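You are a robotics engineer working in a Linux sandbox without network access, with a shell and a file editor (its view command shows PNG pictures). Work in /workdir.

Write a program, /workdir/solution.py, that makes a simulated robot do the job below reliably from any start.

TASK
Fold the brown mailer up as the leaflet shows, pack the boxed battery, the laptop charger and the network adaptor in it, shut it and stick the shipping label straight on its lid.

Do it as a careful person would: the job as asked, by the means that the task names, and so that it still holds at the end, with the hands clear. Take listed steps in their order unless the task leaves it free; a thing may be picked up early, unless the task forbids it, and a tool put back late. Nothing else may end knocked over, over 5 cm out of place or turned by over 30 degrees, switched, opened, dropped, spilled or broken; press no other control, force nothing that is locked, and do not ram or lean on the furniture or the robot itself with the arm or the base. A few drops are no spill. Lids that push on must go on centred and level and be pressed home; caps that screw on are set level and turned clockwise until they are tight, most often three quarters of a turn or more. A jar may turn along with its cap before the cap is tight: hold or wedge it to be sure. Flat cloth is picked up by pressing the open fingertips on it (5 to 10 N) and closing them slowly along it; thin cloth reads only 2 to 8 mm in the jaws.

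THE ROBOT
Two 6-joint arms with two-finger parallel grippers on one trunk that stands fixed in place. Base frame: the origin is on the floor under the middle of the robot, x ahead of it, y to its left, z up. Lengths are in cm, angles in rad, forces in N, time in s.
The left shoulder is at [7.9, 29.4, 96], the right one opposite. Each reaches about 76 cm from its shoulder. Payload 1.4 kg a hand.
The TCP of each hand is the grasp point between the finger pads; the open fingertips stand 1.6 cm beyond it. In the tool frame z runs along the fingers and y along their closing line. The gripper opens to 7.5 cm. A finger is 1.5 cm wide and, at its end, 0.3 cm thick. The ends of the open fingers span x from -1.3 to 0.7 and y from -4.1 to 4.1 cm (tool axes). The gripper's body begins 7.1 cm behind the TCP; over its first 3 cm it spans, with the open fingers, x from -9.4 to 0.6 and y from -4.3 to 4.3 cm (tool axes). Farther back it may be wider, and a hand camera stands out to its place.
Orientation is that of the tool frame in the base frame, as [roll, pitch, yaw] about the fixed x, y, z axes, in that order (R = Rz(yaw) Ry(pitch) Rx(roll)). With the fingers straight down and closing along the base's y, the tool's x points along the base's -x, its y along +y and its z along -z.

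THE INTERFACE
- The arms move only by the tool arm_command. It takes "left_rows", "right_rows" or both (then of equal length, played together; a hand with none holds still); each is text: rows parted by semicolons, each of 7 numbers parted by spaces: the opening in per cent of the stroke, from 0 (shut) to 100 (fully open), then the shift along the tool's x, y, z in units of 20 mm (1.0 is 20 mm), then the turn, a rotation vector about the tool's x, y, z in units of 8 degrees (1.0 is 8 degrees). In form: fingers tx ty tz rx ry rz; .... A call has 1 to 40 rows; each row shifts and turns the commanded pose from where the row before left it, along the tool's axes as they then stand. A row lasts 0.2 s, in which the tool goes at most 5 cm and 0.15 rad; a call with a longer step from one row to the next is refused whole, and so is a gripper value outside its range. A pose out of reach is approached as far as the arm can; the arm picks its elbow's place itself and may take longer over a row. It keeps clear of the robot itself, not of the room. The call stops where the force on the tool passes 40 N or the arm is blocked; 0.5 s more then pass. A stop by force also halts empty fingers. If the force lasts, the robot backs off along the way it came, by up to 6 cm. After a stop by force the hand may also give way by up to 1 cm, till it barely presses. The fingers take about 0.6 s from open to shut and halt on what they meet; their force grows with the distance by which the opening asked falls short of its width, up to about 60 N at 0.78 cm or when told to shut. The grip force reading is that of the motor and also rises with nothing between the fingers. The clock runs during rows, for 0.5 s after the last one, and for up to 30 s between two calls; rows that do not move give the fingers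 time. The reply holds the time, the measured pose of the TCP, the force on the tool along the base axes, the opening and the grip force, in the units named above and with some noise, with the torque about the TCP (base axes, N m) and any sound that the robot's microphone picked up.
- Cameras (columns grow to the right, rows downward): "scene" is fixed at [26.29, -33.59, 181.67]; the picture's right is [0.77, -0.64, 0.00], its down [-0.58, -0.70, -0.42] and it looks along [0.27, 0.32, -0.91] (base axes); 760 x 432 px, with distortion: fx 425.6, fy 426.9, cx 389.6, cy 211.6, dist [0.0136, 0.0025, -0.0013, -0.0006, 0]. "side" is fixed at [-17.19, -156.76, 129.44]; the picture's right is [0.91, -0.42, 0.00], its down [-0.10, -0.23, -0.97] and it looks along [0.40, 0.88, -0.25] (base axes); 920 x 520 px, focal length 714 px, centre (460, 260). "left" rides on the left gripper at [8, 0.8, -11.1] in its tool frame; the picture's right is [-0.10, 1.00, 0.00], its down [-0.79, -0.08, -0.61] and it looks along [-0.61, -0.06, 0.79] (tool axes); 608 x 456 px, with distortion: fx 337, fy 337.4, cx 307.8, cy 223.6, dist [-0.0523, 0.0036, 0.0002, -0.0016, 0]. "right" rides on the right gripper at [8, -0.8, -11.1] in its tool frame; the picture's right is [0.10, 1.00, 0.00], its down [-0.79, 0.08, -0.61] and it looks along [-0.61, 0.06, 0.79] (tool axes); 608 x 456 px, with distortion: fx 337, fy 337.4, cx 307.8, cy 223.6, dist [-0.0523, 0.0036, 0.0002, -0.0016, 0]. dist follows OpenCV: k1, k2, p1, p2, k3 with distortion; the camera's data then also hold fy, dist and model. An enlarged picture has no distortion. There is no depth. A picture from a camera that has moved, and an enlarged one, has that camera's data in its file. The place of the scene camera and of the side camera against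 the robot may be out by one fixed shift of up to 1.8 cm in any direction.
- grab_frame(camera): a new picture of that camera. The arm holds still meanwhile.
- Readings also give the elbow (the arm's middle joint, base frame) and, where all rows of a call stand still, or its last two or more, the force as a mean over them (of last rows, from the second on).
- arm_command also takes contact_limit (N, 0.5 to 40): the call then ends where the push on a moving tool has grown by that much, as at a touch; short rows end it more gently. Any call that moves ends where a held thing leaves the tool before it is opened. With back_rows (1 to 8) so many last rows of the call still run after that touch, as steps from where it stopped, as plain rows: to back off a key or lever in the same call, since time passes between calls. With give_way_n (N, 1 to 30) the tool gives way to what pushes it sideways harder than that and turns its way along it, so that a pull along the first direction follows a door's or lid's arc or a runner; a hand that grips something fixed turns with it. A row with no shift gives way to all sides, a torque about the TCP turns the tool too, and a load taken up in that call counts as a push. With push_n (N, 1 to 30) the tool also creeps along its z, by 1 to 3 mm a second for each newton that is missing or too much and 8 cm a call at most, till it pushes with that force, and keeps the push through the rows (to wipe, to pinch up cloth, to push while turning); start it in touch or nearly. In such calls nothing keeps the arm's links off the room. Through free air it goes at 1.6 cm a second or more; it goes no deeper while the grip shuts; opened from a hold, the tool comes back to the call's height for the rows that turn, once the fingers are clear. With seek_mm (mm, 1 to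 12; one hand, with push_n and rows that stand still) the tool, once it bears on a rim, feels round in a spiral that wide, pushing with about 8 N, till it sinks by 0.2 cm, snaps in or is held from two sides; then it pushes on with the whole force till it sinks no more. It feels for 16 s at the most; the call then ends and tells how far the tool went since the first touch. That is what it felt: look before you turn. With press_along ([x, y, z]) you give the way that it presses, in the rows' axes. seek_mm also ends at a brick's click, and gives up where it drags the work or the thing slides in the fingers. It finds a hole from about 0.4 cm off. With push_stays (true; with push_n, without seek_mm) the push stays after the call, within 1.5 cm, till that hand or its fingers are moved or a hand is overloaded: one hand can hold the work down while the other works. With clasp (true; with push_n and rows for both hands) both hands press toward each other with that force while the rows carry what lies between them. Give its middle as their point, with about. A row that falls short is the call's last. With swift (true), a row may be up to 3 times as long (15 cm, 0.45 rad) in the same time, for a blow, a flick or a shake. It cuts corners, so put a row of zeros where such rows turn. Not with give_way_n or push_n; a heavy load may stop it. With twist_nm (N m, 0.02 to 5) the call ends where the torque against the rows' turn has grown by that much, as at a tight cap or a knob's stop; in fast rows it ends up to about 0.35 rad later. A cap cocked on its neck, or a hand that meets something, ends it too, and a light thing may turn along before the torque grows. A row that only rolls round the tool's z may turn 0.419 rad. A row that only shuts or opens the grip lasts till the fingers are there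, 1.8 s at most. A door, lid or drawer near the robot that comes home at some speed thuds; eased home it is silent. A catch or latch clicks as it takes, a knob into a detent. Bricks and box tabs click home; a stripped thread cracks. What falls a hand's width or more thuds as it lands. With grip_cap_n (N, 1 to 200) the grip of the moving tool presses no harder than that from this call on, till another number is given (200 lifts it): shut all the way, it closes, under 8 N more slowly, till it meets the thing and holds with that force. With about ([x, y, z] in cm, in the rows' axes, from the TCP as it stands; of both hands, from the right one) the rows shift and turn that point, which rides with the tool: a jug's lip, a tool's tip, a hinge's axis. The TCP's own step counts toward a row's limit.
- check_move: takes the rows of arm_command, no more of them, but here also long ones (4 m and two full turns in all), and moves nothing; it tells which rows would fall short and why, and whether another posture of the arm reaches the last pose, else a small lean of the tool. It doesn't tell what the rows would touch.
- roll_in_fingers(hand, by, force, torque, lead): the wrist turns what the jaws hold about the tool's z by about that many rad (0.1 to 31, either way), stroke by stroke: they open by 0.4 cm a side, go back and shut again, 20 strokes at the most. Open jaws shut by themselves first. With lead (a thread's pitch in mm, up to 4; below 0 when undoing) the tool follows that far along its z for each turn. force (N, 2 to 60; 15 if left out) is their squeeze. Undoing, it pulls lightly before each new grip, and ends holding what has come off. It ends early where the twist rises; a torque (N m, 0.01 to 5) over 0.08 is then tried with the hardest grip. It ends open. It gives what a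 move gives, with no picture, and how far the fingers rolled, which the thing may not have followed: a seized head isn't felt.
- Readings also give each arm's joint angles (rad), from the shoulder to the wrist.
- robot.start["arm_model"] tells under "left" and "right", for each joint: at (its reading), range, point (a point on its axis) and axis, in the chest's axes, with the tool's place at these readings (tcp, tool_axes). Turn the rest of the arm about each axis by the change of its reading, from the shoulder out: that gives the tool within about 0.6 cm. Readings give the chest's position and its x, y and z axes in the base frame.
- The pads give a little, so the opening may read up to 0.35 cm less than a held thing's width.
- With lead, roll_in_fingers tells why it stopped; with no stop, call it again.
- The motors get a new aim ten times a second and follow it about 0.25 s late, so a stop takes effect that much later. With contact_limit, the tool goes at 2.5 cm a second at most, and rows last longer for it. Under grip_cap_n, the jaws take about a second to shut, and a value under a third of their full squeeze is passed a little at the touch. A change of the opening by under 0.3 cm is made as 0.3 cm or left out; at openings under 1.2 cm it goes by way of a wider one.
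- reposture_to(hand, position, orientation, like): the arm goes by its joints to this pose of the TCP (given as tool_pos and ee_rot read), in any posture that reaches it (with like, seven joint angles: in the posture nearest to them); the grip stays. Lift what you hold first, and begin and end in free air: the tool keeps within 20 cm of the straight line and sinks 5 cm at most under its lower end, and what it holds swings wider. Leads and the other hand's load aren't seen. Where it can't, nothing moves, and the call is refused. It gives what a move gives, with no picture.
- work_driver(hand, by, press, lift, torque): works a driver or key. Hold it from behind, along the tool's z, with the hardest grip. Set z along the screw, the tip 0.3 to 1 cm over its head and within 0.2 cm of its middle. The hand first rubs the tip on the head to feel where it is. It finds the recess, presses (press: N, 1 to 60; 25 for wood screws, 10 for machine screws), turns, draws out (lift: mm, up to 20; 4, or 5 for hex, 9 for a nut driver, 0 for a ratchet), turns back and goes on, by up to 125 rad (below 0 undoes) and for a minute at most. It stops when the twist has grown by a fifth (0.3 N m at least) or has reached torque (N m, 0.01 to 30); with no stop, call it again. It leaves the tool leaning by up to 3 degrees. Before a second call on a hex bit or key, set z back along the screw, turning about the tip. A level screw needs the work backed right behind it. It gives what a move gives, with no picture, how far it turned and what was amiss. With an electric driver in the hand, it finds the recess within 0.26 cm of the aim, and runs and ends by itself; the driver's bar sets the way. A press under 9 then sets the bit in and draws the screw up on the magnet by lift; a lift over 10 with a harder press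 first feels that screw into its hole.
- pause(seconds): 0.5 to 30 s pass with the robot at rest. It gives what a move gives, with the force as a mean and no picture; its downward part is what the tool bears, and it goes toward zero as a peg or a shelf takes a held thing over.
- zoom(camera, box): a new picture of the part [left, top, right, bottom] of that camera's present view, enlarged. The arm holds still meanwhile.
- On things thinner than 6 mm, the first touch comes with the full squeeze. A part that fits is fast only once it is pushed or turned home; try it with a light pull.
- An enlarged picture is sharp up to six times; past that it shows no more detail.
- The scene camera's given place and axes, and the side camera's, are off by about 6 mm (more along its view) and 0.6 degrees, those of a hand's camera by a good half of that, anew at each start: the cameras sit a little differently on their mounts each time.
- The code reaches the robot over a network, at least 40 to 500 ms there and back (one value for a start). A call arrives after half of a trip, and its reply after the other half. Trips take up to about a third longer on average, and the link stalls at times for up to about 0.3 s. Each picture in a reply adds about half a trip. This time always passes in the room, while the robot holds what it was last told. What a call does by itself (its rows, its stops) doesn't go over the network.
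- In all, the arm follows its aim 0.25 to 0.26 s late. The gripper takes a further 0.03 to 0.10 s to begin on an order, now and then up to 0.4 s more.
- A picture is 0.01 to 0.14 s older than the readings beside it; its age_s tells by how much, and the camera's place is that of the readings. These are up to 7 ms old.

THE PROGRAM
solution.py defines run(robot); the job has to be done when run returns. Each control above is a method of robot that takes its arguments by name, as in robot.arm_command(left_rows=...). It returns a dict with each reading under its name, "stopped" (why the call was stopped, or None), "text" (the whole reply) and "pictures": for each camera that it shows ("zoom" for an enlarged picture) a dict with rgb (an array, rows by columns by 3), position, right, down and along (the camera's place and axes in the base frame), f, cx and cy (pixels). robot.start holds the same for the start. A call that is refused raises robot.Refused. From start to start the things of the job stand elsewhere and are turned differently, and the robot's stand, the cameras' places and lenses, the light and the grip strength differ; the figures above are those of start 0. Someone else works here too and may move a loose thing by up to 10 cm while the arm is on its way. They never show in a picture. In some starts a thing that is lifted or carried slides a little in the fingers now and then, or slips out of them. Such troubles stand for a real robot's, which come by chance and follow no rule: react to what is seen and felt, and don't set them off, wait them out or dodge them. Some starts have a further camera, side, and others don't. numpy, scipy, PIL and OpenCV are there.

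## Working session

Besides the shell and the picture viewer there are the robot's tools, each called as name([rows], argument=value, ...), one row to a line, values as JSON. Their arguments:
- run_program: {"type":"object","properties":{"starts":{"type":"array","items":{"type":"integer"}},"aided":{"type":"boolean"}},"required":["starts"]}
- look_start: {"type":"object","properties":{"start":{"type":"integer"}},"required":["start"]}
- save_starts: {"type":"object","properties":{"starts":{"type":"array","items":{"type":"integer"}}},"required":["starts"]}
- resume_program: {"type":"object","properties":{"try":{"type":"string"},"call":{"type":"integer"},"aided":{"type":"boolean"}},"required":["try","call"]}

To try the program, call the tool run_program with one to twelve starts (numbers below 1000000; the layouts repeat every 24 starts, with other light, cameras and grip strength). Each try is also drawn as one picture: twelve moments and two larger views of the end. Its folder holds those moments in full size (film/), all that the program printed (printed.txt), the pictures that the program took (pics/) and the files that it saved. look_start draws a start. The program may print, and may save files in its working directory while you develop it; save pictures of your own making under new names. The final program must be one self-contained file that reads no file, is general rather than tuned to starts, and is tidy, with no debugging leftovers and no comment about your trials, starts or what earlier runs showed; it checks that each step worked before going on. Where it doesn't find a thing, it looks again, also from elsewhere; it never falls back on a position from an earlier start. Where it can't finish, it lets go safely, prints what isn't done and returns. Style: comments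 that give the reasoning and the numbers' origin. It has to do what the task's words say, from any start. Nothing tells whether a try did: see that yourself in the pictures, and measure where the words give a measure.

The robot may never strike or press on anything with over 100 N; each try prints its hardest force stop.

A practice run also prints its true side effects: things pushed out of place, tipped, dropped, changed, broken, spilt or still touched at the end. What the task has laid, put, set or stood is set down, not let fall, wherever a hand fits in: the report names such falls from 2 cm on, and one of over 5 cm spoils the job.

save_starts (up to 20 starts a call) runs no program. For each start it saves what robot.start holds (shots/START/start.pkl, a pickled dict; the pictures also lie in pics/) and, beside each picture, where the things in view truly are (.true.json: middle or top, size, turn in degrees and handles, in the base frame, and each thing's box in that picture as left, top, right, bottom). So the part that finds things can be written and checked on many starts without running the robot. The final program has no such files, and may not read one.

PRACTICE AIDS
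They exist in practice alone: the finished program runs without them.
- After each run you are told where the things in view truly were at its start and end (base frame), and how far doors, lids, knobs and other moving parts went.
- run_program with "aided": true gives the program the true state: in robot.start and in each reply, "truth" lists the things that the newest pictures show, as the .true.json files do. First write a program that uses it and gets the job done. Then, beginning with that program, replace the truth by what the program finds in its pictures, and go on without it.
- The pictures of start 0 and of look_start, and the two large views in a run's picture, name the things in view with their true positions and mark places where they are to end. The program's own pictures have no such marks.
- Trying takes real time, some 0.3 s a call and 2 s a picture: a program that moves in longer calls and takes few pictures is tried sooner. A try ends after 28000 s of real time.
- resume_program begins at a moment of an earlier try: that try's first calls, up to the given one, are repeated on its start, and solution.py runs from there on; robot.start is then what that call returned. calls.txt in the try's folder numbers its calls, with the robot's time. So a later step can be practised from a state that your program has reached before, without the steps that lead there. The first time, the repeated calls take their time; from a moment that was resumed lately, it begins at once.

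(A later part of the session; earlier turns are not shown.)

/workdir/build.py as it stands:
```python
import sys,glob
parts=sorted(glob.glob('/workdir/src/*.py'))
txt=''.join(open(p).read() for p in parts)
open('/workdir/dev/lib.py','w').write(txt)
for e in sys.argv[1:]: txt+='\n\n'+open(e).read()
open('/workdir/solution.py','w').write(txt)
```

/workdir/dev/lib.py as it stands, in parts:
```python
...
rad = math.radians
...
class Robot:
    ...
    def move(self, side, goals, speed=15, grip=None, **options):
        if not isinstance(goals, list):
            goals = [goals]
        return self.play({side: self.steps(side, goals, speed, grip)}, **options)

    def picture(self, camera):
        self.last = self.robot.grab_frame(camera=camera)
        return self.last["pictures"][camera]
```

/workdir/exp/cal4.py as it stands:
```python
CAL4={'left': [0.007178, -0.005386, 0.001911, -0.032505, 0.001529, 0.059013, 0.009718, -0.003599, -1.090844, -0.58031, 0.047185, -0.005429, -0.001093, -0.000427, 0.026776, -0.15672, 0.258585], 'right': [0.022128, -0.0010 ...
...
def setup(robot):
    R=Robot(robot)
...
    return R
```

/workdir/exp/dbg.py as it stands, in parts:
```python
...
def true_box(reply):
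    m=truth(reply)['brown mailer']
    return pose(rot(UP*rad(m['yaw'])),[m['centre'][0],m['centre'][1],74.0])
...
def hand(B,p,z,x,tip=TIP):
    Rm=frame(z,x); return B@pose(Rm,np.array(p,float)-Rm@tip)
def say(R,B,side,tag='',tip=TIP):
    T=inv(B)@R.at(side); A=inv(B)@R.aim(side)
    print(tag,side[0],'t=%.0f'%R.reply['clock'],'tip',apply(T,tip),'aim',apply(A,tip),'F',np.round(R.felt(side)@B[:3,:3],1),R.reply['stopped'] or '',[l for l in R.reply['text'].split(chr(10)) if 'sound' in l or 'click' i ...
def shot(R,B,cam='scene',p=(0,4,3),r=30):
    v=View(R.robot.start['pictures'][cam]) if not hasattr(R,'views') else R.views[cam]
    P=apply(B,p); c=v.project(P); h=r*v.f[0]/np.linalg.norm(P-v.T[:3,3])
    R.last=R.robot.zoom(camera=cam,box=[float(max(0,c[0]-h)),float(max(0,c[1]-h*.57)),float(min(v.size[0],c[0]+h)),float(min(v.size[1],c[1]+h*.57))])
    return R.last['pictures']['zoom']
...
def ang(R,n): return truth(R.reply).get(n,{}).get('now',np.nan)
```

```bash
cd /workdir; cat > exp/e.py <<'EOF'
def run(robot):
    R=setup(robot); B=true_box(robot.start); V=lambda *f: B[:3,:3]@np.array(f,float)
    zr,xr=[-.3,0,-1],[1,0,0]
    R.move('right',hand(B,[0,4,8],zr,xr),grip=90)
    R.move('right',hand(B,[0,4,2],zr,xr))
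    R.move('right',[hand(B,[0,4,0.3],zr,xr),(hand(B,[0,4,0.4],zr,xr),V(0,0,-6))],speed=3); say(R,B,'right')
    R.move('right',[(hand(B,[0,-1,0.4],zr,xr),V(0,-1.5,-6))],speed=3); say(R,B,'right')
    R.move('right',[hand(B,[0,-1,0.4],zr,xr),hand(B,[0,-1,4],zr,xr)],speed=5); say(R,B,'right')
    B=true_box(R.reply)
    zr,xr=[-.8,-.2,-1],[0,-1,0]
    R.move('right',hand(B,[8.5,2.8,3],zr,xr),grip=0)
    R.move('right',[hand(B,[8.5,2.8,0.3],zr,xr),(hand(B,[8.5,2.8,0.4],zr,xr),V(0,0,-15))],speed=3); say(R,B,'right')
    zl,xl=[.15,.35,-1],[-1,0,0]
    X=-4
    def H(y,z): return hand(B,[X,y,z],zl,xl)
    R.move('left',H(-13.5,4),grip=0)
    R.move('left',[H(-13.5,-1.5),H(-11.6,-1.5)],speed=4); say(R,B,'left')
    def P(a):
        c,s=np.cos(rad(a)),np.sin(rad(a))
        if a<=55: return (H(-4.9-6.2*c,7.2*s-1.5),V(0,3,0))
        return H(-4.9-5.8*c-.6*s,5.8*s-.6*c)
    for a in (5,10,20,30,45,55):
        R.move('left',[P(a)],speed=4); say(R,B,'left',a)
    if ang(R,'front wall')<20: 
        R.picture('left'); R.picture('right'); return
    for A in (60,90,105,120,140):
        R.move('left',[P(a) for a in range(60,A+1,5)]+[P(A)]*2,speed=6); say(R,B,'left',A)
        R.move('left',[P(a) for a in range(A,59,-5)]+[H(-13,2.5)],speed=8); say(R,B,'left','back')
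        R.reply=robot.pause(seconds=10); say(R,B,'left','10s')
    R.reply=robot.pause(seconds=30); say(R,B,'left','30s')
    shot(R,B,'side',(0,0,3),20); R.picture('left')
EOF
python3 build.py exp/dbg.py exp/cal4.py exp/e.py
```

```text
(no output)
```

run_program(starts=[4], aided=true)

```text
start 4: the program ran to its end; ended at 30 s after 17 calls; force stops 0; side effects: sp box is still touched; picture: runs/015_start4/film.png
truly, at the start (base frame, cm): brown mailer middle [45.3, 2.2, 74.1], turned -81.0 degrees; boxed battery middle [56.8, 41.1, 74.8], turned -91.0 degrees; brown mailer inside top [45.7, 2.2, 74.3], turned -81.0 degrees; laptop charger middle [33.1, 35.3, 75.1], turned 85.0 degrees; network adaptor middle [58.2, -16.3, 74.8], turned 33.0 degrees; shipping label middle [58.4, -30.0, 81.5], turned -102.0 degrees; brown mailer left front ear middle [35.1, 12.9, 74.1], turned to -0.0 degrees (shut 90.0, open 0.0); brown mailer left inner wall middle [42.0, 23.8, 74.1], turned to 0.0 degrees (shut 90.0, open 0.0); brown mailer left wall top middle [42.6, 19.9, 74.1], turned to 0.0 degrees (shut 90.0, open 0.0); brown mailer left outer wall middle [43.2, 16.0, 74.1], turned to -0.0 degrees (shut 90.0, open 0.0); brown mailer left back ear middle [51.7, 15.4, 74.1], turned to 0.0 degrees (shut 90.0, open 0.0); brown mailer front wall middle [36.8, 0.9, 74.1], turned to -0.0 degrees (shut 90.0, open 0.0); brown mailer left lid wing middle [60.1, 16.4, 74.1], turned to 0.0 degrees (shut 90.0, open 0.0); brown mailer back wall middle [53.7, 3.4, 74.1], turned to -0.0 degrees (shut 90.0, open 0.0); brown mailer right inner wall middle [48.5, -19.5, 74.1], turned to 0.0 degrees (shut 90.0, open 0.0); brown mailer right front ear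 middle [38.8, -11.1, 74.1], turned to -0.0 degrees (shut 90.0, open 0.0)
truly, at the end (base frame, cm): brown mailer middle [45.3, 2.3, 74.1], turned -84.0 degrees; boxed battery middle [56.8, 41.1, 74.8], turned -91.0 degrees; brown mailer inside top [45.7, 2.3, 74.3], turned -84.0 degrees; laptop charger middle [33.1, 35.3, 75.1], turned 85.0 degrees; network adaptor middle [58.2, -16.3, 74.8], turned 33.0 degrees; shipping label middle [58.4, -30.0, 81.5], turned -102.0 degrees; brown mailer right outer wall middle [46.8, -11.7, 74.2], turned to 0.0 degrees (shut 90.0, open 0.0); brown mailer right back ear middle [55.0, -8.9, 74.2], turned to 0.0 degrees (shut 90.0, open 0.0); brown mailer front wall middle [36.8, 1.3, 74.2], turned to -0.0 degrees (shut 90.0, open 0.0); brown mailer right wall top middle [47.3, -15.6, 74.2], turned to -0.0 degrees (shut 90.0, open 0.0); brown mailer left front ear middle [35.6, 13.4, 74.2], turned to 0.0 degrees (shut 90.0, open 0.0); brown mailer right front ear middle [38.3, -10.7, 74.2], turned to 0.0 degrees (shut 90.0, open 0.0); brown mailer back wall middle [53.8, 3.2, 74.2], turned to 0.0 degrees (shut 90.0, open 0.0); brown mailer right inner wall middle [47.7, -19.5, 74.2], turned to -0.0 degrees (shut 90.0, open 0.0); brown mailer left outer wall middle [43.7, 16.2, 74.2], turned to 0.0 degrees (shut 90.0, open 0.0); brown mailer right lid wing middle [63.3, -7.7, 74.2], turned to 0.0 degrees (shut 90.0, open 0.0)
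truly, parts that move: brown mailer left front ear turns from 90 (shut) to 0 (open) degrees: -0 at the start, -0 to -0 on the way, 0 at the end; brown mailer left inner wall turns from 90 (shut) to 0 (open) degrees: 0 at the start, 0 to 0 on the way, 0 at the end; brown mailer left wall top turns from 90 (shut) to 0 (open) degrees: 0 at the start, 0 to 0 on the way, 0 at the end; brown mailer left outer wall turns from 90 (shut) to 0 (open) degrees: -0 at the start, -0 to -0 on the way, 0 at the end; brown mailer left back ear turns from 90 (shut) to 0 (open) degrees: 0 at the start, 0 to 0 on the way, 0 at the end; brown mailer front wall turns from 90 (shut) to 0 (open) degrees: -0 at the start, -0 to -0 on the way, -0 at the end; brown mailer left lid wing turns from 90 (shut) to 0 (open) degrees: 0 at the start, 0 to 0 on the way, 0 at the end; brown mailer back wall turns from 90 (shut) to 0 (open) degrees: -0 at the start, -0 to -0 on the way, 0 at the end
```

```bash
cd /workdir; cut -c1-170 $(dev/last)/log.txt
```

```text
!! tight right -0.23 [ 0.63  1.34  0.24  1.43 -0.26 -1.08]
!! tight right -0.09 [ 0.63  1.38  0.28  1.35 -0.26 -1.08]
!! tight right 0.03 [ 0.63  1.33  0.52  1.16 -0.26 -1.08]
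 r t=7 tip [0.28 4.17 0.42] aim [-0.   4.   0.4] F [-0.1 -0.4 -5.9]   | [45.3, 2.2, 74.1] -81.0 0 | 
 r t=10 tip [0.07 0.77 0.66] aim [ 0.  -1.   0.4] F [-0.3 -3.4 -5.3]   | [44.9, 2.1, 74.1] -81.0 0 | 
 r t=12 tip [ 0.32 -1.07  3.46] aim [ 0. -1.  4.] F [-0.1 -0.3  1.6]   | [44.9, 2.1, 74.2] -81.0 0 | 
!! tight right -0.33 [ 0.3   1.52  0.24  1.48 -0.66 -0.06]
!! tight right -0.31 [ 0.27  1.55  0.24  1.46 -0.68  0.03]
 r t=18 tip [8.79 2.33 0.16] aim [8.5 2.8 0.4] F [ -0.4  -0.  -14.5]   | [44.9, 2.1, 74.1] -81.0 0 | 
 l t=24 tip [ -3.89 -13.34   0.04] aim [ -4.  -11.6  -1.5] F [  1.5   8.3 -16.4]   | [44.9, 2.1, 74.1] -81.0 0 | 
5 l t=25 tip [ -3.99 -11.59   0.34] aim [ -4.   -11.08  -0.87] F [  1.1   7.7 -10.2]   | [45.3, 2.3, 74.1] -84.0 0 | 
10 l t=26 tip [ -3.97 -11.51   0.44] aim [ -4.   -11.01  -0.25] F [ 0.6  6.2 -6.4]   | [45.3, 2.3, 74.1] -84.0 0 | 
20 l t=27 tip [-4.2 -9.9  1. ] aim [ -4.   -10.73   0.96] F [0.4 1.  1.7]   | [45.3, 2.3, 74.1] -84.0 0 | 
30 l t=28 tip [-3.51 -8.96  2.44] aim [ -4.   -10.27   2.1 ] F [-0.4  0.1  1.8]   | [45.3, 2.3, 74.1] -84.0 0 | 
45 l t=29 tip [-3.78 -7.94  3.95] aim [-4.   -9.28  3.59] F [-0.2 -0.3  1.8]   | [45.3, 2.3, 74.1] -84.0 0 | 
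55 l t=30 tip [-3.79 -7.06  4.81] aim [-4.   -8.46  4.4 ] F [-0.1 -0.3  1.5]   | [45.3, 2.3, 74.1] -84.0 0 | 
```

```bash
cd /workdir; ls; ls src exp dev runs; cat src/10_geom.py src/20_mailer.py
```

```text
build.py
dev
exp
pics
runs
shots
solution.py
src
start0
dev:
cal6.pkl
calfit.py
calmodel.py
calsave.py
hand.py
kin0.py
last
lib.py
rect.py
sheet.py
stiff.py
util.py

exp:
cal.py
cal4.py
dbg.py
e.py

runs:
003_start4
004_start4
005_start2
006_start4
007_start4
008_start4
009_start4
010_start4
011_start4
012_start4
013_start4
014_start4
015_start4

src:
10_geom.py
20_mailer.py
30_motion.py
import math

import cv2
import numpy as np
from scipy.optimize import least_squares
from scipy.spatial.transform import Rotation

# ---------------------------------------------------------------------------
# Geometry helpers. Lengths are in cm; poses are 4 x 4 matrices.
# ---------------------------------------------------------------------------
SIDES = ("left", "right")
UP = np.array([0.0, 0.0, 1.0])
rad = math.radians


def unit(v):
    v = np.asarray(v, float)
    return v / np.linalg.norm(v)


def rot(vector):
    return cv2.Rodrigues(np.asarray(vector, float))[0]


def rotvec(R):
    return Rotation.from_matrix(R).as_rotvec()


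def pose(R=None, p=(0, 0, 0)):
    T = np.eye(4)
    if R is not None:
        T[:3, :3] = R
    T[:3, 3] = p
    return T


def inv(T):
    return pose(T[:3, :3].T, -T[:3, :3].T @ T[:3, 3])


def apply(T, points):
    return np.asarray(points, float) @ T[:3, :3].T + T[:3, 3]


def shifted(T, d):
    return pose(T[:3, :3], T[:3, 3] + np.asarray(d, float))


def blend(A, B, t):
    turn = rotvec(A[:3, :3].T @ B[:3, :3])
    return pose(A[:3, :3] @ rot(turn * t), A[:3, 3] * (1 - t) + B[:3, 3] * t)


def wrap(a):
    return (a + math.pi) % (2 * math.pi) - math.pi


def frame(z, x):
    """Tool axes with the fingers along z and the tool's x as near to x as that allows."""
    z = unit(z)
    y = unit(np.cross(z, x))
    return np.column_stack([np.cross(y, z), y, z])


# ---------------------------------------------------------------------------
# Arm kinematics: robot.start["arm_model"] turned back to zero readings. The
# left arm's joints 1, 5 and 6 count the other way round; here both arms use
# the right arm's signs, and joint 5 is counted from its middle.
# ---------------------------------------------------------------------------
SHOULDER = {"left": np.array([6.0, 30.0, 96.0]), "right": np.array([6.0, -30.0, 96.0])}
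LINKS = np.array([[0, 0, 0], [2.0, 0, 0], [0, 0, 26.4], [-6.0, 0, 24.5], [0, 0, 7.4], [0, 0, 0]])
JOINT_AXES = np.array([[0, 0, 1], [0, 1, 0], [0, 1, 0], [0, 1, 0], [1, 0, 0], [0, 0, 1]], float)
WRIST_TO_TCP = np.array([4.4, 0.0, 16.63])
JOINT_LOW = np.array([-2.58, -1.536, 0.035, -1.536, -1.536, -2.059])
JOINT_HIGH = np.array([2.58, 2.059, 3.054, 1.536, 1.536, 2.059])


def joints_of(reply, side):
    q = reply[side + "_joint angles"]
    s = 1 if side == "right" else -1
    return np.array([s * q[0], q[1], q[3], q[4], s * (q[5] - math.pi / 2), s * q[6]])


def chain(side, q):
    """The frames of the six links and, last, of the tool."""
    T, frames = pose(p=SHOULDER[side]), []
    for link, axis, angle in zip(LINKS, JOINT_AXES, q):
        T = T @ pose(rot(axis * angle), link)
        frames.append(T)
    return frames + [T @ pose(p=WRIST_TO_TCP)]


def solve_arm(side, T):
    """Elbow-up joint angles for a tool pose, and how much room (rad) the tightest joint has left."""
    w = T[:3, 3] - T[:3, :3] @ WRIST_TO_TCP - SHOULDER[side]
    q1 = math.atan2(w[1], w[0])
    c, s = math.cos(q1), math.sin(q1)
    M = np.array([[c, s, 0], [-s, c, 0], [0, 0, 1]]) @ T[:3, :3]
    q5 = -math.asin(min(1.0, max(-1.0, M[1, 2])))
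    pitch = math.atan2(M[0, 2], M[2, 2]) % (2 * math.pi)
    q6 = math.atan2(M[1, 0], M[1, 1])
    r = math.hypot(w[0], w[1]) - LINKS[1, 0] - LINKS[4, 2] * math.sin(pitch)
    h = w[2] - LINKS[4, 2] * math.cos(pitch)
    upper, fore = LINKS[2, 2], math.hypot(LINKS[3, 0], LINKS[3, 2])
    bend = (r * r + h * h - upper ** 2 - fore ** 2) / (2 * upper * fore)
    elbow = math.acos(min(1.0, max(-1.0, bend)))
    q2 = math.atan2(r, h) - math.atan2(fore * math.sin(elbow), upper + fore * math.cos(elbow))
    q3 = elbow - math.atan2(LINKS[3, 0], LINKS[3, 2])
    q = np.array([q1, q2, q3, pitch - q2 - q3, q5, q6])
    # A nearly straight elbow counts as a limit too: there the arm has no reach to spare.
    return q, min((q - JOINT_LOW).min(), (JOINT_HIGH - q).min(), (0.97 - bend) * 3)


# ---------------------------------------------------------------------------
# The mailer. Its own frame lies on the table under the middle of its bottom
# panel: X along its length, Y from the front wall to the lid, Z up. Outlines
# are those of the flat die-cut blank, measured in enlarged pictures.
# ---------------------------------------------------------------------------
TABLE_Z = 74.0
BOARD = 0.3


def mirrored(points):
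    return [(-x, y) for x, y in points[::-1]]


def both_halves(points):
    return points + mirrored(points)


def die_line():
    """name -> (parent, point on the crease, its axis, outline); a positive turn folds a panel up."""
    panels = {
        "bottom": (None, (0, 0), (0, 0), both_halves([(10.32, -4.9), (10.32, 4.9)])),
        "front": ("bottom", (0, -4.9), (-1, 0), both_halves([(9.98, -12.12), (9.98, -4.9)])),
        "back": ("bottom", (0, 4.9), (1, 0), both_halves([(9.98, 4.9), (9.98, 12.2)])),
        "lid": ("back", (0, 12.2), (1, 0), both_halves([(9.22, 12.2), (9.22, 21.68)])),
        "flap": ("lid", (0, 21.68), (1, 0), both_halves(
            [(8.68, 21.68), (8.68, 26.15), (8.52, 26.98), (8.05, 27.67), (7.33, 28.14), (6.5, 28.3)])),
    }
    ear = [(9.98, 5.23), (13.94, 5.23), (14.35, 5.64), (14.35, 10.36), (11.87, 11.83), (9.98, 11.98)]
    ends = {
        "front ear": ("front", 9.98, [(x, -y) for x, y in ear[::-1]]),
        "back ear": ("back", 9.98, ear),
        "outer": ("bottom", 10.32, [(10.32, -4.9), (10.8, -5.02), (17.62, -5.02), (17.62, 5.02),
                                    (10.8, 5.02), (10.32, 4.9)]),
        "top": ("outer", 17.62, [(17.62, -4.62), (18.31, -4.62), (18.31, 4.62), (17.62, 4.62)]),
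        "inner": ("top", 18.31, [(18.31, -4.62), (25.22, -4.32), (25.22, 4.32), (18.31, 4.62)]),
        "wing": ("lid", 9.22, [(9.22, 12.46), (10.24, 12.56), (11.28, 12.93), (12.34, 13.47), (13.4, 14.27),
                               (14.42, 15.23), (15.48, 16.48), (15.48, 18.77), (9.22, 21.0)]),
    }
    for name, (parent, x, outline) in ends.items():
        for side, s in (("left", -1), ("right", 1)):
            up = parent if parent in panels else side + " " + parent
            panels[side + " " + name] = (up, (s * x, 0), (0, -s), outline if s > 0 else mirrored(outline))
    return panels


PANELS = die_line()
CREASES = [name for name in PANELS if name != "bottom"]


def panel_frames(angles):
    """Where each panel's flat coordinates lie in the mailer's frame, for crease angles in degrees."""
    frames = {"bottom": pose(p=(0, 0, BOARD / 2))}
    for name in CREASES:
        parent, point, axis, _ = PANELS[name]
        R = rot(np.array([*axis, 0.0]) * rad(angles.get(name, 0.0)))
        p = np.array([*point, 0.0])
        frames[name] = frames[parent] @ pose(R, p - R @ p)
    return frames


# ---------------------------------------------------------------------------
# Pictures
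# ---------------------------------------------------------------------------
class View:
    """A picture with its camera: T is the camera's pose (x right, y down, z along)."""

    def __init__(self, picture):
        self.rgb = np.asarray(picture["rgb"])
        axes = np.column_stack([picture["right"], picture["down"], picture["along"]])
        u, _, vt = np.linalg.svd(axes)
        self.T = pose(u @ vt, picture["position"])
        self.f = np.array([picture["f"], picture.get("fy", picture["f"])], float)
        self.c = np.array([picture["cx"], picture["cy"]], float)
        self.dist = np.array(picture.get("dist", np.zeros(5)), float)
        self.size = np.array(self.rgb.shape[1::-1])

    def project(self, points, T=None):
        P = apply(inv(self.T if T is None else T), points)
        n = P[..., :2] / np.maximum(P[..., 2:], 1e-3)
        k1, k2, p1, p2, _ = self.dist
        x, y = n[..., 0], n[..., 1]
        r2 = np.minimum(x * x + y * y, 3.0)
        k = 1 + k1 * r2 + k2 * r2 * r2
        d = np.stack([x * k + 2 * p1 * x * y + p2 * (r2 + 2 * x * x),
                      y * k + p1 * (r2 + 2 * y * y) + 2 * p2 * x * y], -1)
        return d * self.f + self.c

    def rays(self, pixels, T=None):
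        K = np.array([[self.f[0], 0, self.c[0]], [0, self.f[1], self.c[1]], [0, 0, 1]])
        pixels = np.asarray(pixels, float)
        n = cv2.undistortPoints(pixels.reshape(-1, 1, 2), K, self.dist).reshape(pixels.shape)
        return np.concatenate([n, np.ones_like(n[..., :1])], -1) @ (self.T if T is None else T)[:3, :3].T

    def on_plane(self, pixels, z):
        d = self.rays(pixels)
        return self.T[:3, 3] + d * ((z - self.T[2, 3]) / d[..., 2:])
```

```bash
cd /workdir; cat src/30_motion.py exp/dbg.py exp/cal4.py exp/e.py build.py
```

```text
STIFFNESS = np.array([80.0, 80.0, 80.0, 10.0, 10.0, 10.0])
TIP = np.array([0.0, 0.0, 1.6])


def jacobian(side, q):
    """Metres that the fingertips move for a radian of each joint."""
    frames = chain(side, q)
    tip = apply(frames[-1], TIP)
    return np.column_stack([np.cross(F[:3, :3] @ axis, tip - F[:3, 3]) / 100 for F, axis in zip(frames, JOINT_AXES)])


class Calibration:
    """How an arm truly stands: zero errors of its joints, a small shift and tilt of its foot,
    and the seat of its camera."""

    def __init__(self, side, x=None):
        x = np.zeros(17) if x is None else x
        self.side, self.x, self.offsets = side, x, x[:6]
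        S = pose(p=SHOULDER[side])
        self.foot = S @ pose(rot([x[6], x[7], 0]), x[8:11]) @ inv(S)
        self.seat = pose(rot(x[11:14]), x[14:17])

    def true_pose(self, T):
        return self.foot @ chain(self.side, solve_arm(self.side, T)[0] + self.offsets)[-1]

    def joints(self, T):
        return solve_arm(self.side, inv(self.foot) @ T)[0] - self.offsets

    def command(self, T, push=None):
        q = self.joints(T)
        if push is not None:
            q = q + jacobian(self.side, q).T @ push / STIFFNESS
        return chain(self.side, q)[-1]


class Robot:
    def __init__(self, robot):
        self.robot = robot
        self.reply = robot.start
        self.cal = {s: Calibration(s) for s in SIDES}
        self.cmd = {s: self.read(s) for s in SIDES}
        self.goal = dict(self.cmd)
        self.push = {s: np.zeros(3) for s in SIDES}
        self.grip = {s: 100.0 for s in SIDES}

    def read(self, side):
        R = Rotation.from_euler("xyz", self.reply[side + "_ee_rot"]).as_matrix()
        return pose(R, self.reply[side + "_tool_pos"])

    def at(self, side):
        return self.cal[side].true_pose(self.read(side))

    def aim(self, side):
        return self.goal[side]

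    def set_cal(self, side, cal):
        self.cal[side] = cal
        self.goal[side] = cal.true_pose(self.cmd[side])

    def force(self, side):
        return np.array(self.reply[side + "_contact_force"])

    def felt(self, side):
        q = solve_arm(side, self.read(side))[0]
        torque = (solve_arm(side, self.cmd[side])[0] - q) * STIFFNESS
        w = 1 / np.array([0.3, 0.3, 0.3, 0.07, 0.07, 0.07])
        return np.linalg.lstsq(jacobian(side, q).T * w[:, None], torque * w, rcond=None)[0]

    def steps(self, side, goals, speed, grip=None):
        out, A, F = [], self.goal[side], self.push[side]
        g = self.grip[side] if grip is None else grip
        for goal in goals:
            B, G = goal if isinstance(goal, tuple) else (goal, np.zeros(3))
            G = np.asarray(G, float)
            n = max(np.linalg.norm(B[:3, 3] - A[:3, 3]) / (speed * 0.2), np.linalg.norm(G - F) / 2.5,
                    np.linalg.norm(rotvec(A[:3, :3].T @ B[:3, :3])) / min(0.12, 0.03 + speed * 0.01), 1)
            n = math.ceil(n - 1e-6)
            out += [(blend(A, B, (k + 1) / n), F + (G - F) * (k + 1) / n, g) for k in range(n)]
            A, F = B, G
        return out

    def play(self, plans, **options):
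        n = max(len(p) for p in plans.values())
        plans = {s: p + [p[-1]] * (n - len(p)) for s, p in plans.items()}
        for s, p in plans.items():
            room = min(solve_arm(s, row[0])[1] for row in p)
            if room < 0.03:
                print('!! tight', s, round(room, 2), min((solve_arm(s, row[0]) for row in p), key=lambda a: a[1])[0])
        for first in range(0, n, 40):
            rows = {}
            for side, plan in plans.items():
                text = []
                for T, F, g in plan[first:first + 40]:
                    C = self.cal[side].command(T, F)
                    D = inv(self.cmd[side]) @ C
                    row = [g, *(D[:3, 3] / 2.0), *(rotvec(D[:3, :3]) / rad(8))]
                    text.append(" ".join("%.5f" % v for v in row))
                    self.cmd[side], self.goal[side], self.push[side], self.grip[side] = C, T, F, g
                rows[side + "_rows"] = ";".join(text)
            self.reply = self.robot.arm_command(**rows, **options)
            if self.reply["stopped"]:
                for side in plans:
                    self.cmd[side], self.goal[side], self.push[side] = self.read(side), self.at(side), np.zeros(3)
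                return self.reply["stopped"]
        return None

    def move(self, side, goals, speed=15, grip=None, **options):
        if not isinstance(goals, list):
            goals = [goals]
        return self.play({side: self.steps(side, goals, speed, grip)}, **options)

    def picture(self, camera):
        self.last = self.robot.grab_frame(camera=camera)
        return self.last["pictures"][camera]
import pickle
np.set_printoptions(precision=2,suppress=True,linewidth=220)
def truth(reply):
    return {t['name'].replace('brown mailer ',''):t for t in reply['truth']}
def true_box(reply):
    m=truth(reply)['brown mailer']
    return pose(rot(UP*rad(m['yaw'])),[m['centre'][0],m['centre'][1],74.0])
def angs(reply):
    t=truth(reply); m=t.get('brown mailer',{})
    return '%s %s %s | '%(m.get('centre'),m.get('yaw'),m.get('tilt'))+' '.join('%s=%.0f'%(''.join(w[0] for w in n.split()),v['now']) for n,v in sorted(t.items()) if abs(v.get('now',0))>.5)
TIP=np.array([0,0,1.6])
def hand(B,p,z,x,tip=TIP):
    Rm=frame(z,x); return B@pose(Rm,np.array(p,float)-Rm@tip)
def say(R,B,side,tag='',tip=TIP):
    T=inv(B)@R.at(side); A=inv(B)@R.aim(side)
    print(tag,side[0],'t=%.0f'%R.reply['clock'],'tip',apply(T,tip),'aim',apply(A,tip),'F',np.round(R.felt(side)@B[:3,:3],1),R.reply['stopped'] or '',[l for l in R.reply['text'].split(chr(10)) if 'sound' in l or 'click' in l or 'hear' in l] or '', '|',angs(R.reply) if 'truth' in R.reply else '')
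def shot(R,B,cam='scene',p=(0,4,3),r=30):
    v=View(R.robot.start['pictures'][cam]) if not hasattr(R,'views') else R.views[cam]
    P=apply(B,p); c=v.project(P); h=r*v.f[0]/np.linalg.norm(P-v.T[:3,3])
    R.last=R.robot.zoom(camera=cam,box=[float(max(0,c[0]-h)),float(max(0,c[1]-h*.57)),float(min(v.size[0],c[0]+h)),float(min(v.size[1],c[1]+h*.57))])
    return R.last['pictures']['zoom']
import builtins
_log=[]
def print(*a,**k):
    with open('log.txt','a') as f: builtins.print(*a,file=f)
def ang(R,n): return truth(R.reply).get(n,{}).get('now',np.nan)
CAL4={'left': [0.007178, -0.005386, 0.001911, -0.032505, 0.001529, 0.059013, 0.009718, -0.003599, -1.090844, -0.58031, 0.047185, -0.005429, -0.001093, -0.000427, 0.026776, -0.15672, 0.258585], 'right': [0.022128, -0.00105, 0.009754, 0.00716, 0.051494, 0.03613, -0.004564, -0.013216, 0.483411, 0.033682, -0.319354, -0.006355, -0.000543, -0.000936, 0.162349, 0.173508, 0.134904]}
SCENE4=[[0.999958, 0.009143, 0.000422, -0.09654], [-0.009136, 0.999843, -0.015171, 2.639678], [-0.000561, 0.015166, 0.999885, -0.567703], [0.0, 0.0, 0.0, 1.0]]
def setup(robot):
    R=Robot(robot)
    for s in SIDES: R.set_cal(s,Calibration(s,np.array(CAL4[s])))
    return R
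def run(robot):
    R=setup(robot); B=true_box(robot.start); V=lambda *f: B[:3,:3]@np.array(f,float)
    zr,xr=[-.3,0,-1],[1,0,0]
    R.move('right',hand(B,[0,4,8],zr,xr),grip=90)
    R.move('right',hand(B,[0,4,2],zr,xr))
    R.move('right',[hand(B,[0,4,0.3],zr,xr),(hand(B,[0,4,0.4],zr,xr),V(0,0,-6))],speed=3); say(R,B,'right')
    R.move('right',[(hand(B,[0,-1,0.4],zr,xr),V(0,-1.5,-6))],speed=3); say(R,B,'right')
    R.move('right',[hand(B,[0,-1,0.4],zr,xr),hand(B,[0,-1,4],zr,xr)],speed=5); say(R,B,'right')
    B=true_box(R.reply)
    zr,xr=[-.8,-.2,-1],[0,-1,0]
    R.move('right',hand(B,[8.5,2.8,3],zr,xr),grip=0)
    R.move('right',[hand(B,[8.5,2.8,0.3],zr,xr),(hand(B,[8.5,2.8,0.4],zr,xr),V(0,0,-15))],speed=3); say(R,B,'right')
    zl,xl=[.15,.35,-1],[-1,0,0]
    X=-4
    def H(y,z): return hand(B,[X,y,z],zl,xl)
    R.move('left',H(-13.5,4),grip=0)
    R.move('left',[H(-13.5,-1.5),H(-11.6,-1.5)],speed=4); say(R,B,'left')
    def P(a):
        c,s=np.cos(rad(a)),np.sin(rad(a))
        if a<=55: return (H(-4.9-6.2*c,7.2*s-1.5),V(0,3,0))
        return H(-4.9-5.8*c-.6*s,5.8*s-.6*c)
    for a in (5,10,20,30,45,55):
        R.move('left',[P(a)],speed=4); say(R,B,'left',a)
    if ang(R,'front wall')<20: 
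        R.picture('left'); R.picture('right'); return
    for A in (60,90,105,120,140):
        R.move('left',[P(a) for a in range(60,A+1,5)]+[P(A)]*2,speed=6); say(R,B,'left',A)
        R.move('left',[P(a) for a in range(A,59,-5)]+[H(-13,2.5)],speed=8); say(R,B,'left','back')
        R.reply=robot.pause(seconds=10); say(R,B,'left','10s')
    R.reply=robot.pause(seconds=30); say(R,B,'left','30s')
    shot(R,B,'side',(0,0,3),20); R.picture('left')
import sys,glob
parts=sorted(glob.glob('/workdir/src/*.py'))
txt=''.join(open(p).read() for p in parts)
open('/workdir/dev/lib.py','w').write(txt)
for e in sys.argv[1:]: txt+='\n\n'+open(e).read()
open('/workdir/solution.py','w').write(txt)
```

View /workdir/start0/pics/000_scene.png

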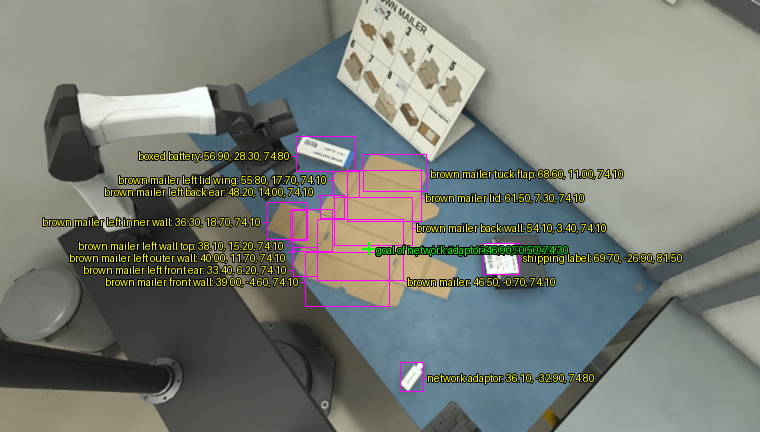

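```bash
cd /workdir; ls pics shots/4 shots/4/pics runs/015_start4 runs/015_start4/pics; cat runs/015_start4/log.txt; cat dev/sheet.py dev/util.py
```

```text
pics:
cal.png
hand.png
leaf.png
rect.png
scenes0.png
scenes1.png
sheet.png

runs/015_start4:
calls.txt
film
film.png
log.txt
pics
printed.txt
solution.py

runs/015_start4/pics:
000_left.json
000_left.png
000_right.json
000_right.png
000_scene.json
000_scene.png
000_side.json
000_side.png
021_left.json
021_left.png
022_right.json
022_right.png

shots/4:
pics
start.pkl

shots/4/pics:
000_left.json
000_left.png
000_left.true.json
000_right.json
000_right.png
000_right.true.json
000_scene.json
000_scene.png
000_scene.true.json
000_side.json
000_side.png
000_side.true.json
!! tight right -0.23 [ 0.63  1.34  0.24  1.43 -0.26 -1.08]
!! tight right -0.09 [ 0.63  1.38  0.28  1.35 -0.26 -1.08]
!! tight right 0.03 [ 0.63  1.33  0.52  1.16 -0.26 -1.08]
 r t=7 tip [0.28 4.17 0.42] aim [-0.   4.   0.4] F [-0.1 -0.4 -5.9]   | [45.3, 2.2, 74.1] -81.0 0 | 
 r t=10 tip [0.07 0.77 0.66] aim [ 0.  -1.   0.4] F [-0.3 -3.4 -5.3]   | [44.9, 2.1, 74.1] -81.0 0 | 
 r t=12 tip [ 0.32 -1.07  3.46] aim [ 0. -1.  4.] F [-0.1 -0.3  1.6]   | [44.9, 2.1, 74.2] -81.0 0 | 
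!! tight right -0.33 [ 0.3   1.52  0.24  1.48 -0.66 -0.06]
!! tight right -0.31 [ 0.27  1.55  0.24  1.46 -0.68  0.03]
 r t=18 tip [8.79 2.33 0.16] aim [8.5 2.8 0.4] F [ -0.4  -0.  -14.5]   | [44.9, 2.1, 74.1] -81.0 0 | 
 l t=24 tip [ -3.89 -13.34   0.04] aim [ -4.  -11.6  -1.5] F [  1.5   8.3 -16.4]   | [44.9, 2.1, 74.1] -81.0 0 | 
5 l t=25 tip [ -3.99 -11.59   0.34] aim [ -4.   -11.08  -0.87] F [  1.1   7.7 -10.2]   | [45.3, 2.3, 74.1] -84.0 0 | 
10 l t=26 tip [ -3.97 -11.51   0.44] aim [ -4.   -11.01  -0.25] F [ 0.6  6.2 -6.4]   | [45.3, 2.3, 74.1] -84.0 0 | 
20 l t=27 tip [-4.2 -9.9  1. ] aim [ -4.   -10.73   0.96] F [0.4 1.  1.7]   | [45.3, 2.3, 74.1] -84.0 0 | 
30 l t=28 tip [-3.51 -8.96  2.44] aim [ -4.   -10.27   2.1 ] F [-0.4  0.1  1.8]   | [45.3, 2.3, 74.1] -84.0 0 | 
45 l t=29 tip [-3.78 -7.94  3.95] aim [-4.   -9.28  3.59] F [-0.2 -0.3  1.8]   | [45.3, 2.3, 74.1] -84.0 0 | 
55 l t=30 tip [-3.79 -7.06  4.81] aim [-4.   -8.46  4.4 ] F [-0.1 -0.3  1.5]   | [45.3, 2.3, 74.1] -84.0 0 | 
import sys; sys.path.insert(0,'/workdir/dev')
from util import *
import os
# usage: sheet.py run pattern cols width [first last]
d=rundir(sys.argv[1]); fs=sorted(glob.glob(d+'/pics/*'+sys.argv[2]+'.png'),key=lambda f:int(os.path.basename(f).split('_')[0])); cols=int(sys.argv[3]); w=int(sys.argv[4])
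fs=[f for f in fs if not os.path.basename(f).startswith('000')]
if len(sys.argv)>5: fs=eval('fs['+sys.argv[5]+']') if ':' in sys.argv[5] else [fs[int(i)] for i in sys.argv[5].split(',')]
ims=[]
for f in fs:
    im=cv2.imread(f); im=cv2.resize(im,(w,int(w*im.shape[0]/im.shape[1])),interpolation=cv2.INTER_AREA); cv2.putText(im,os.path.basename(f)[:-4],(3,14),0,.5,(0,255,255),1); ims.append(im)
h=max(i.shape[0] for i in ims); ims=[np.pad(i,((0,h-i.shape[0]),(0,0),(0,0))) for i in ims]
while len(ims)%cols: ims.append(ims[0]*0)
cv2.imwrite('/workdir/pics/sheet.png',np.vstack([np.hstack(ims[i:i+cols]) for i in range(0,len(ims),cols)]))
import json, cv2, numpy as np, glob
np.set_printoptions(precision=2,suppress=True,linewidth=200)
def loadpic(path):
    path=path.replace('.png','').replace('.json','')
    p={k:(np.array(v) if isinstance(v,list) else v) for k,v in json.load(open(path+'.json')).items()}
    p['rgb']=cv2.imread(path+'.png')[:,:,::-1].copy()
    return p
def rundir(n): return glob.glob(f'/workdir/runs/{int(n):03d}_*')[0]
```

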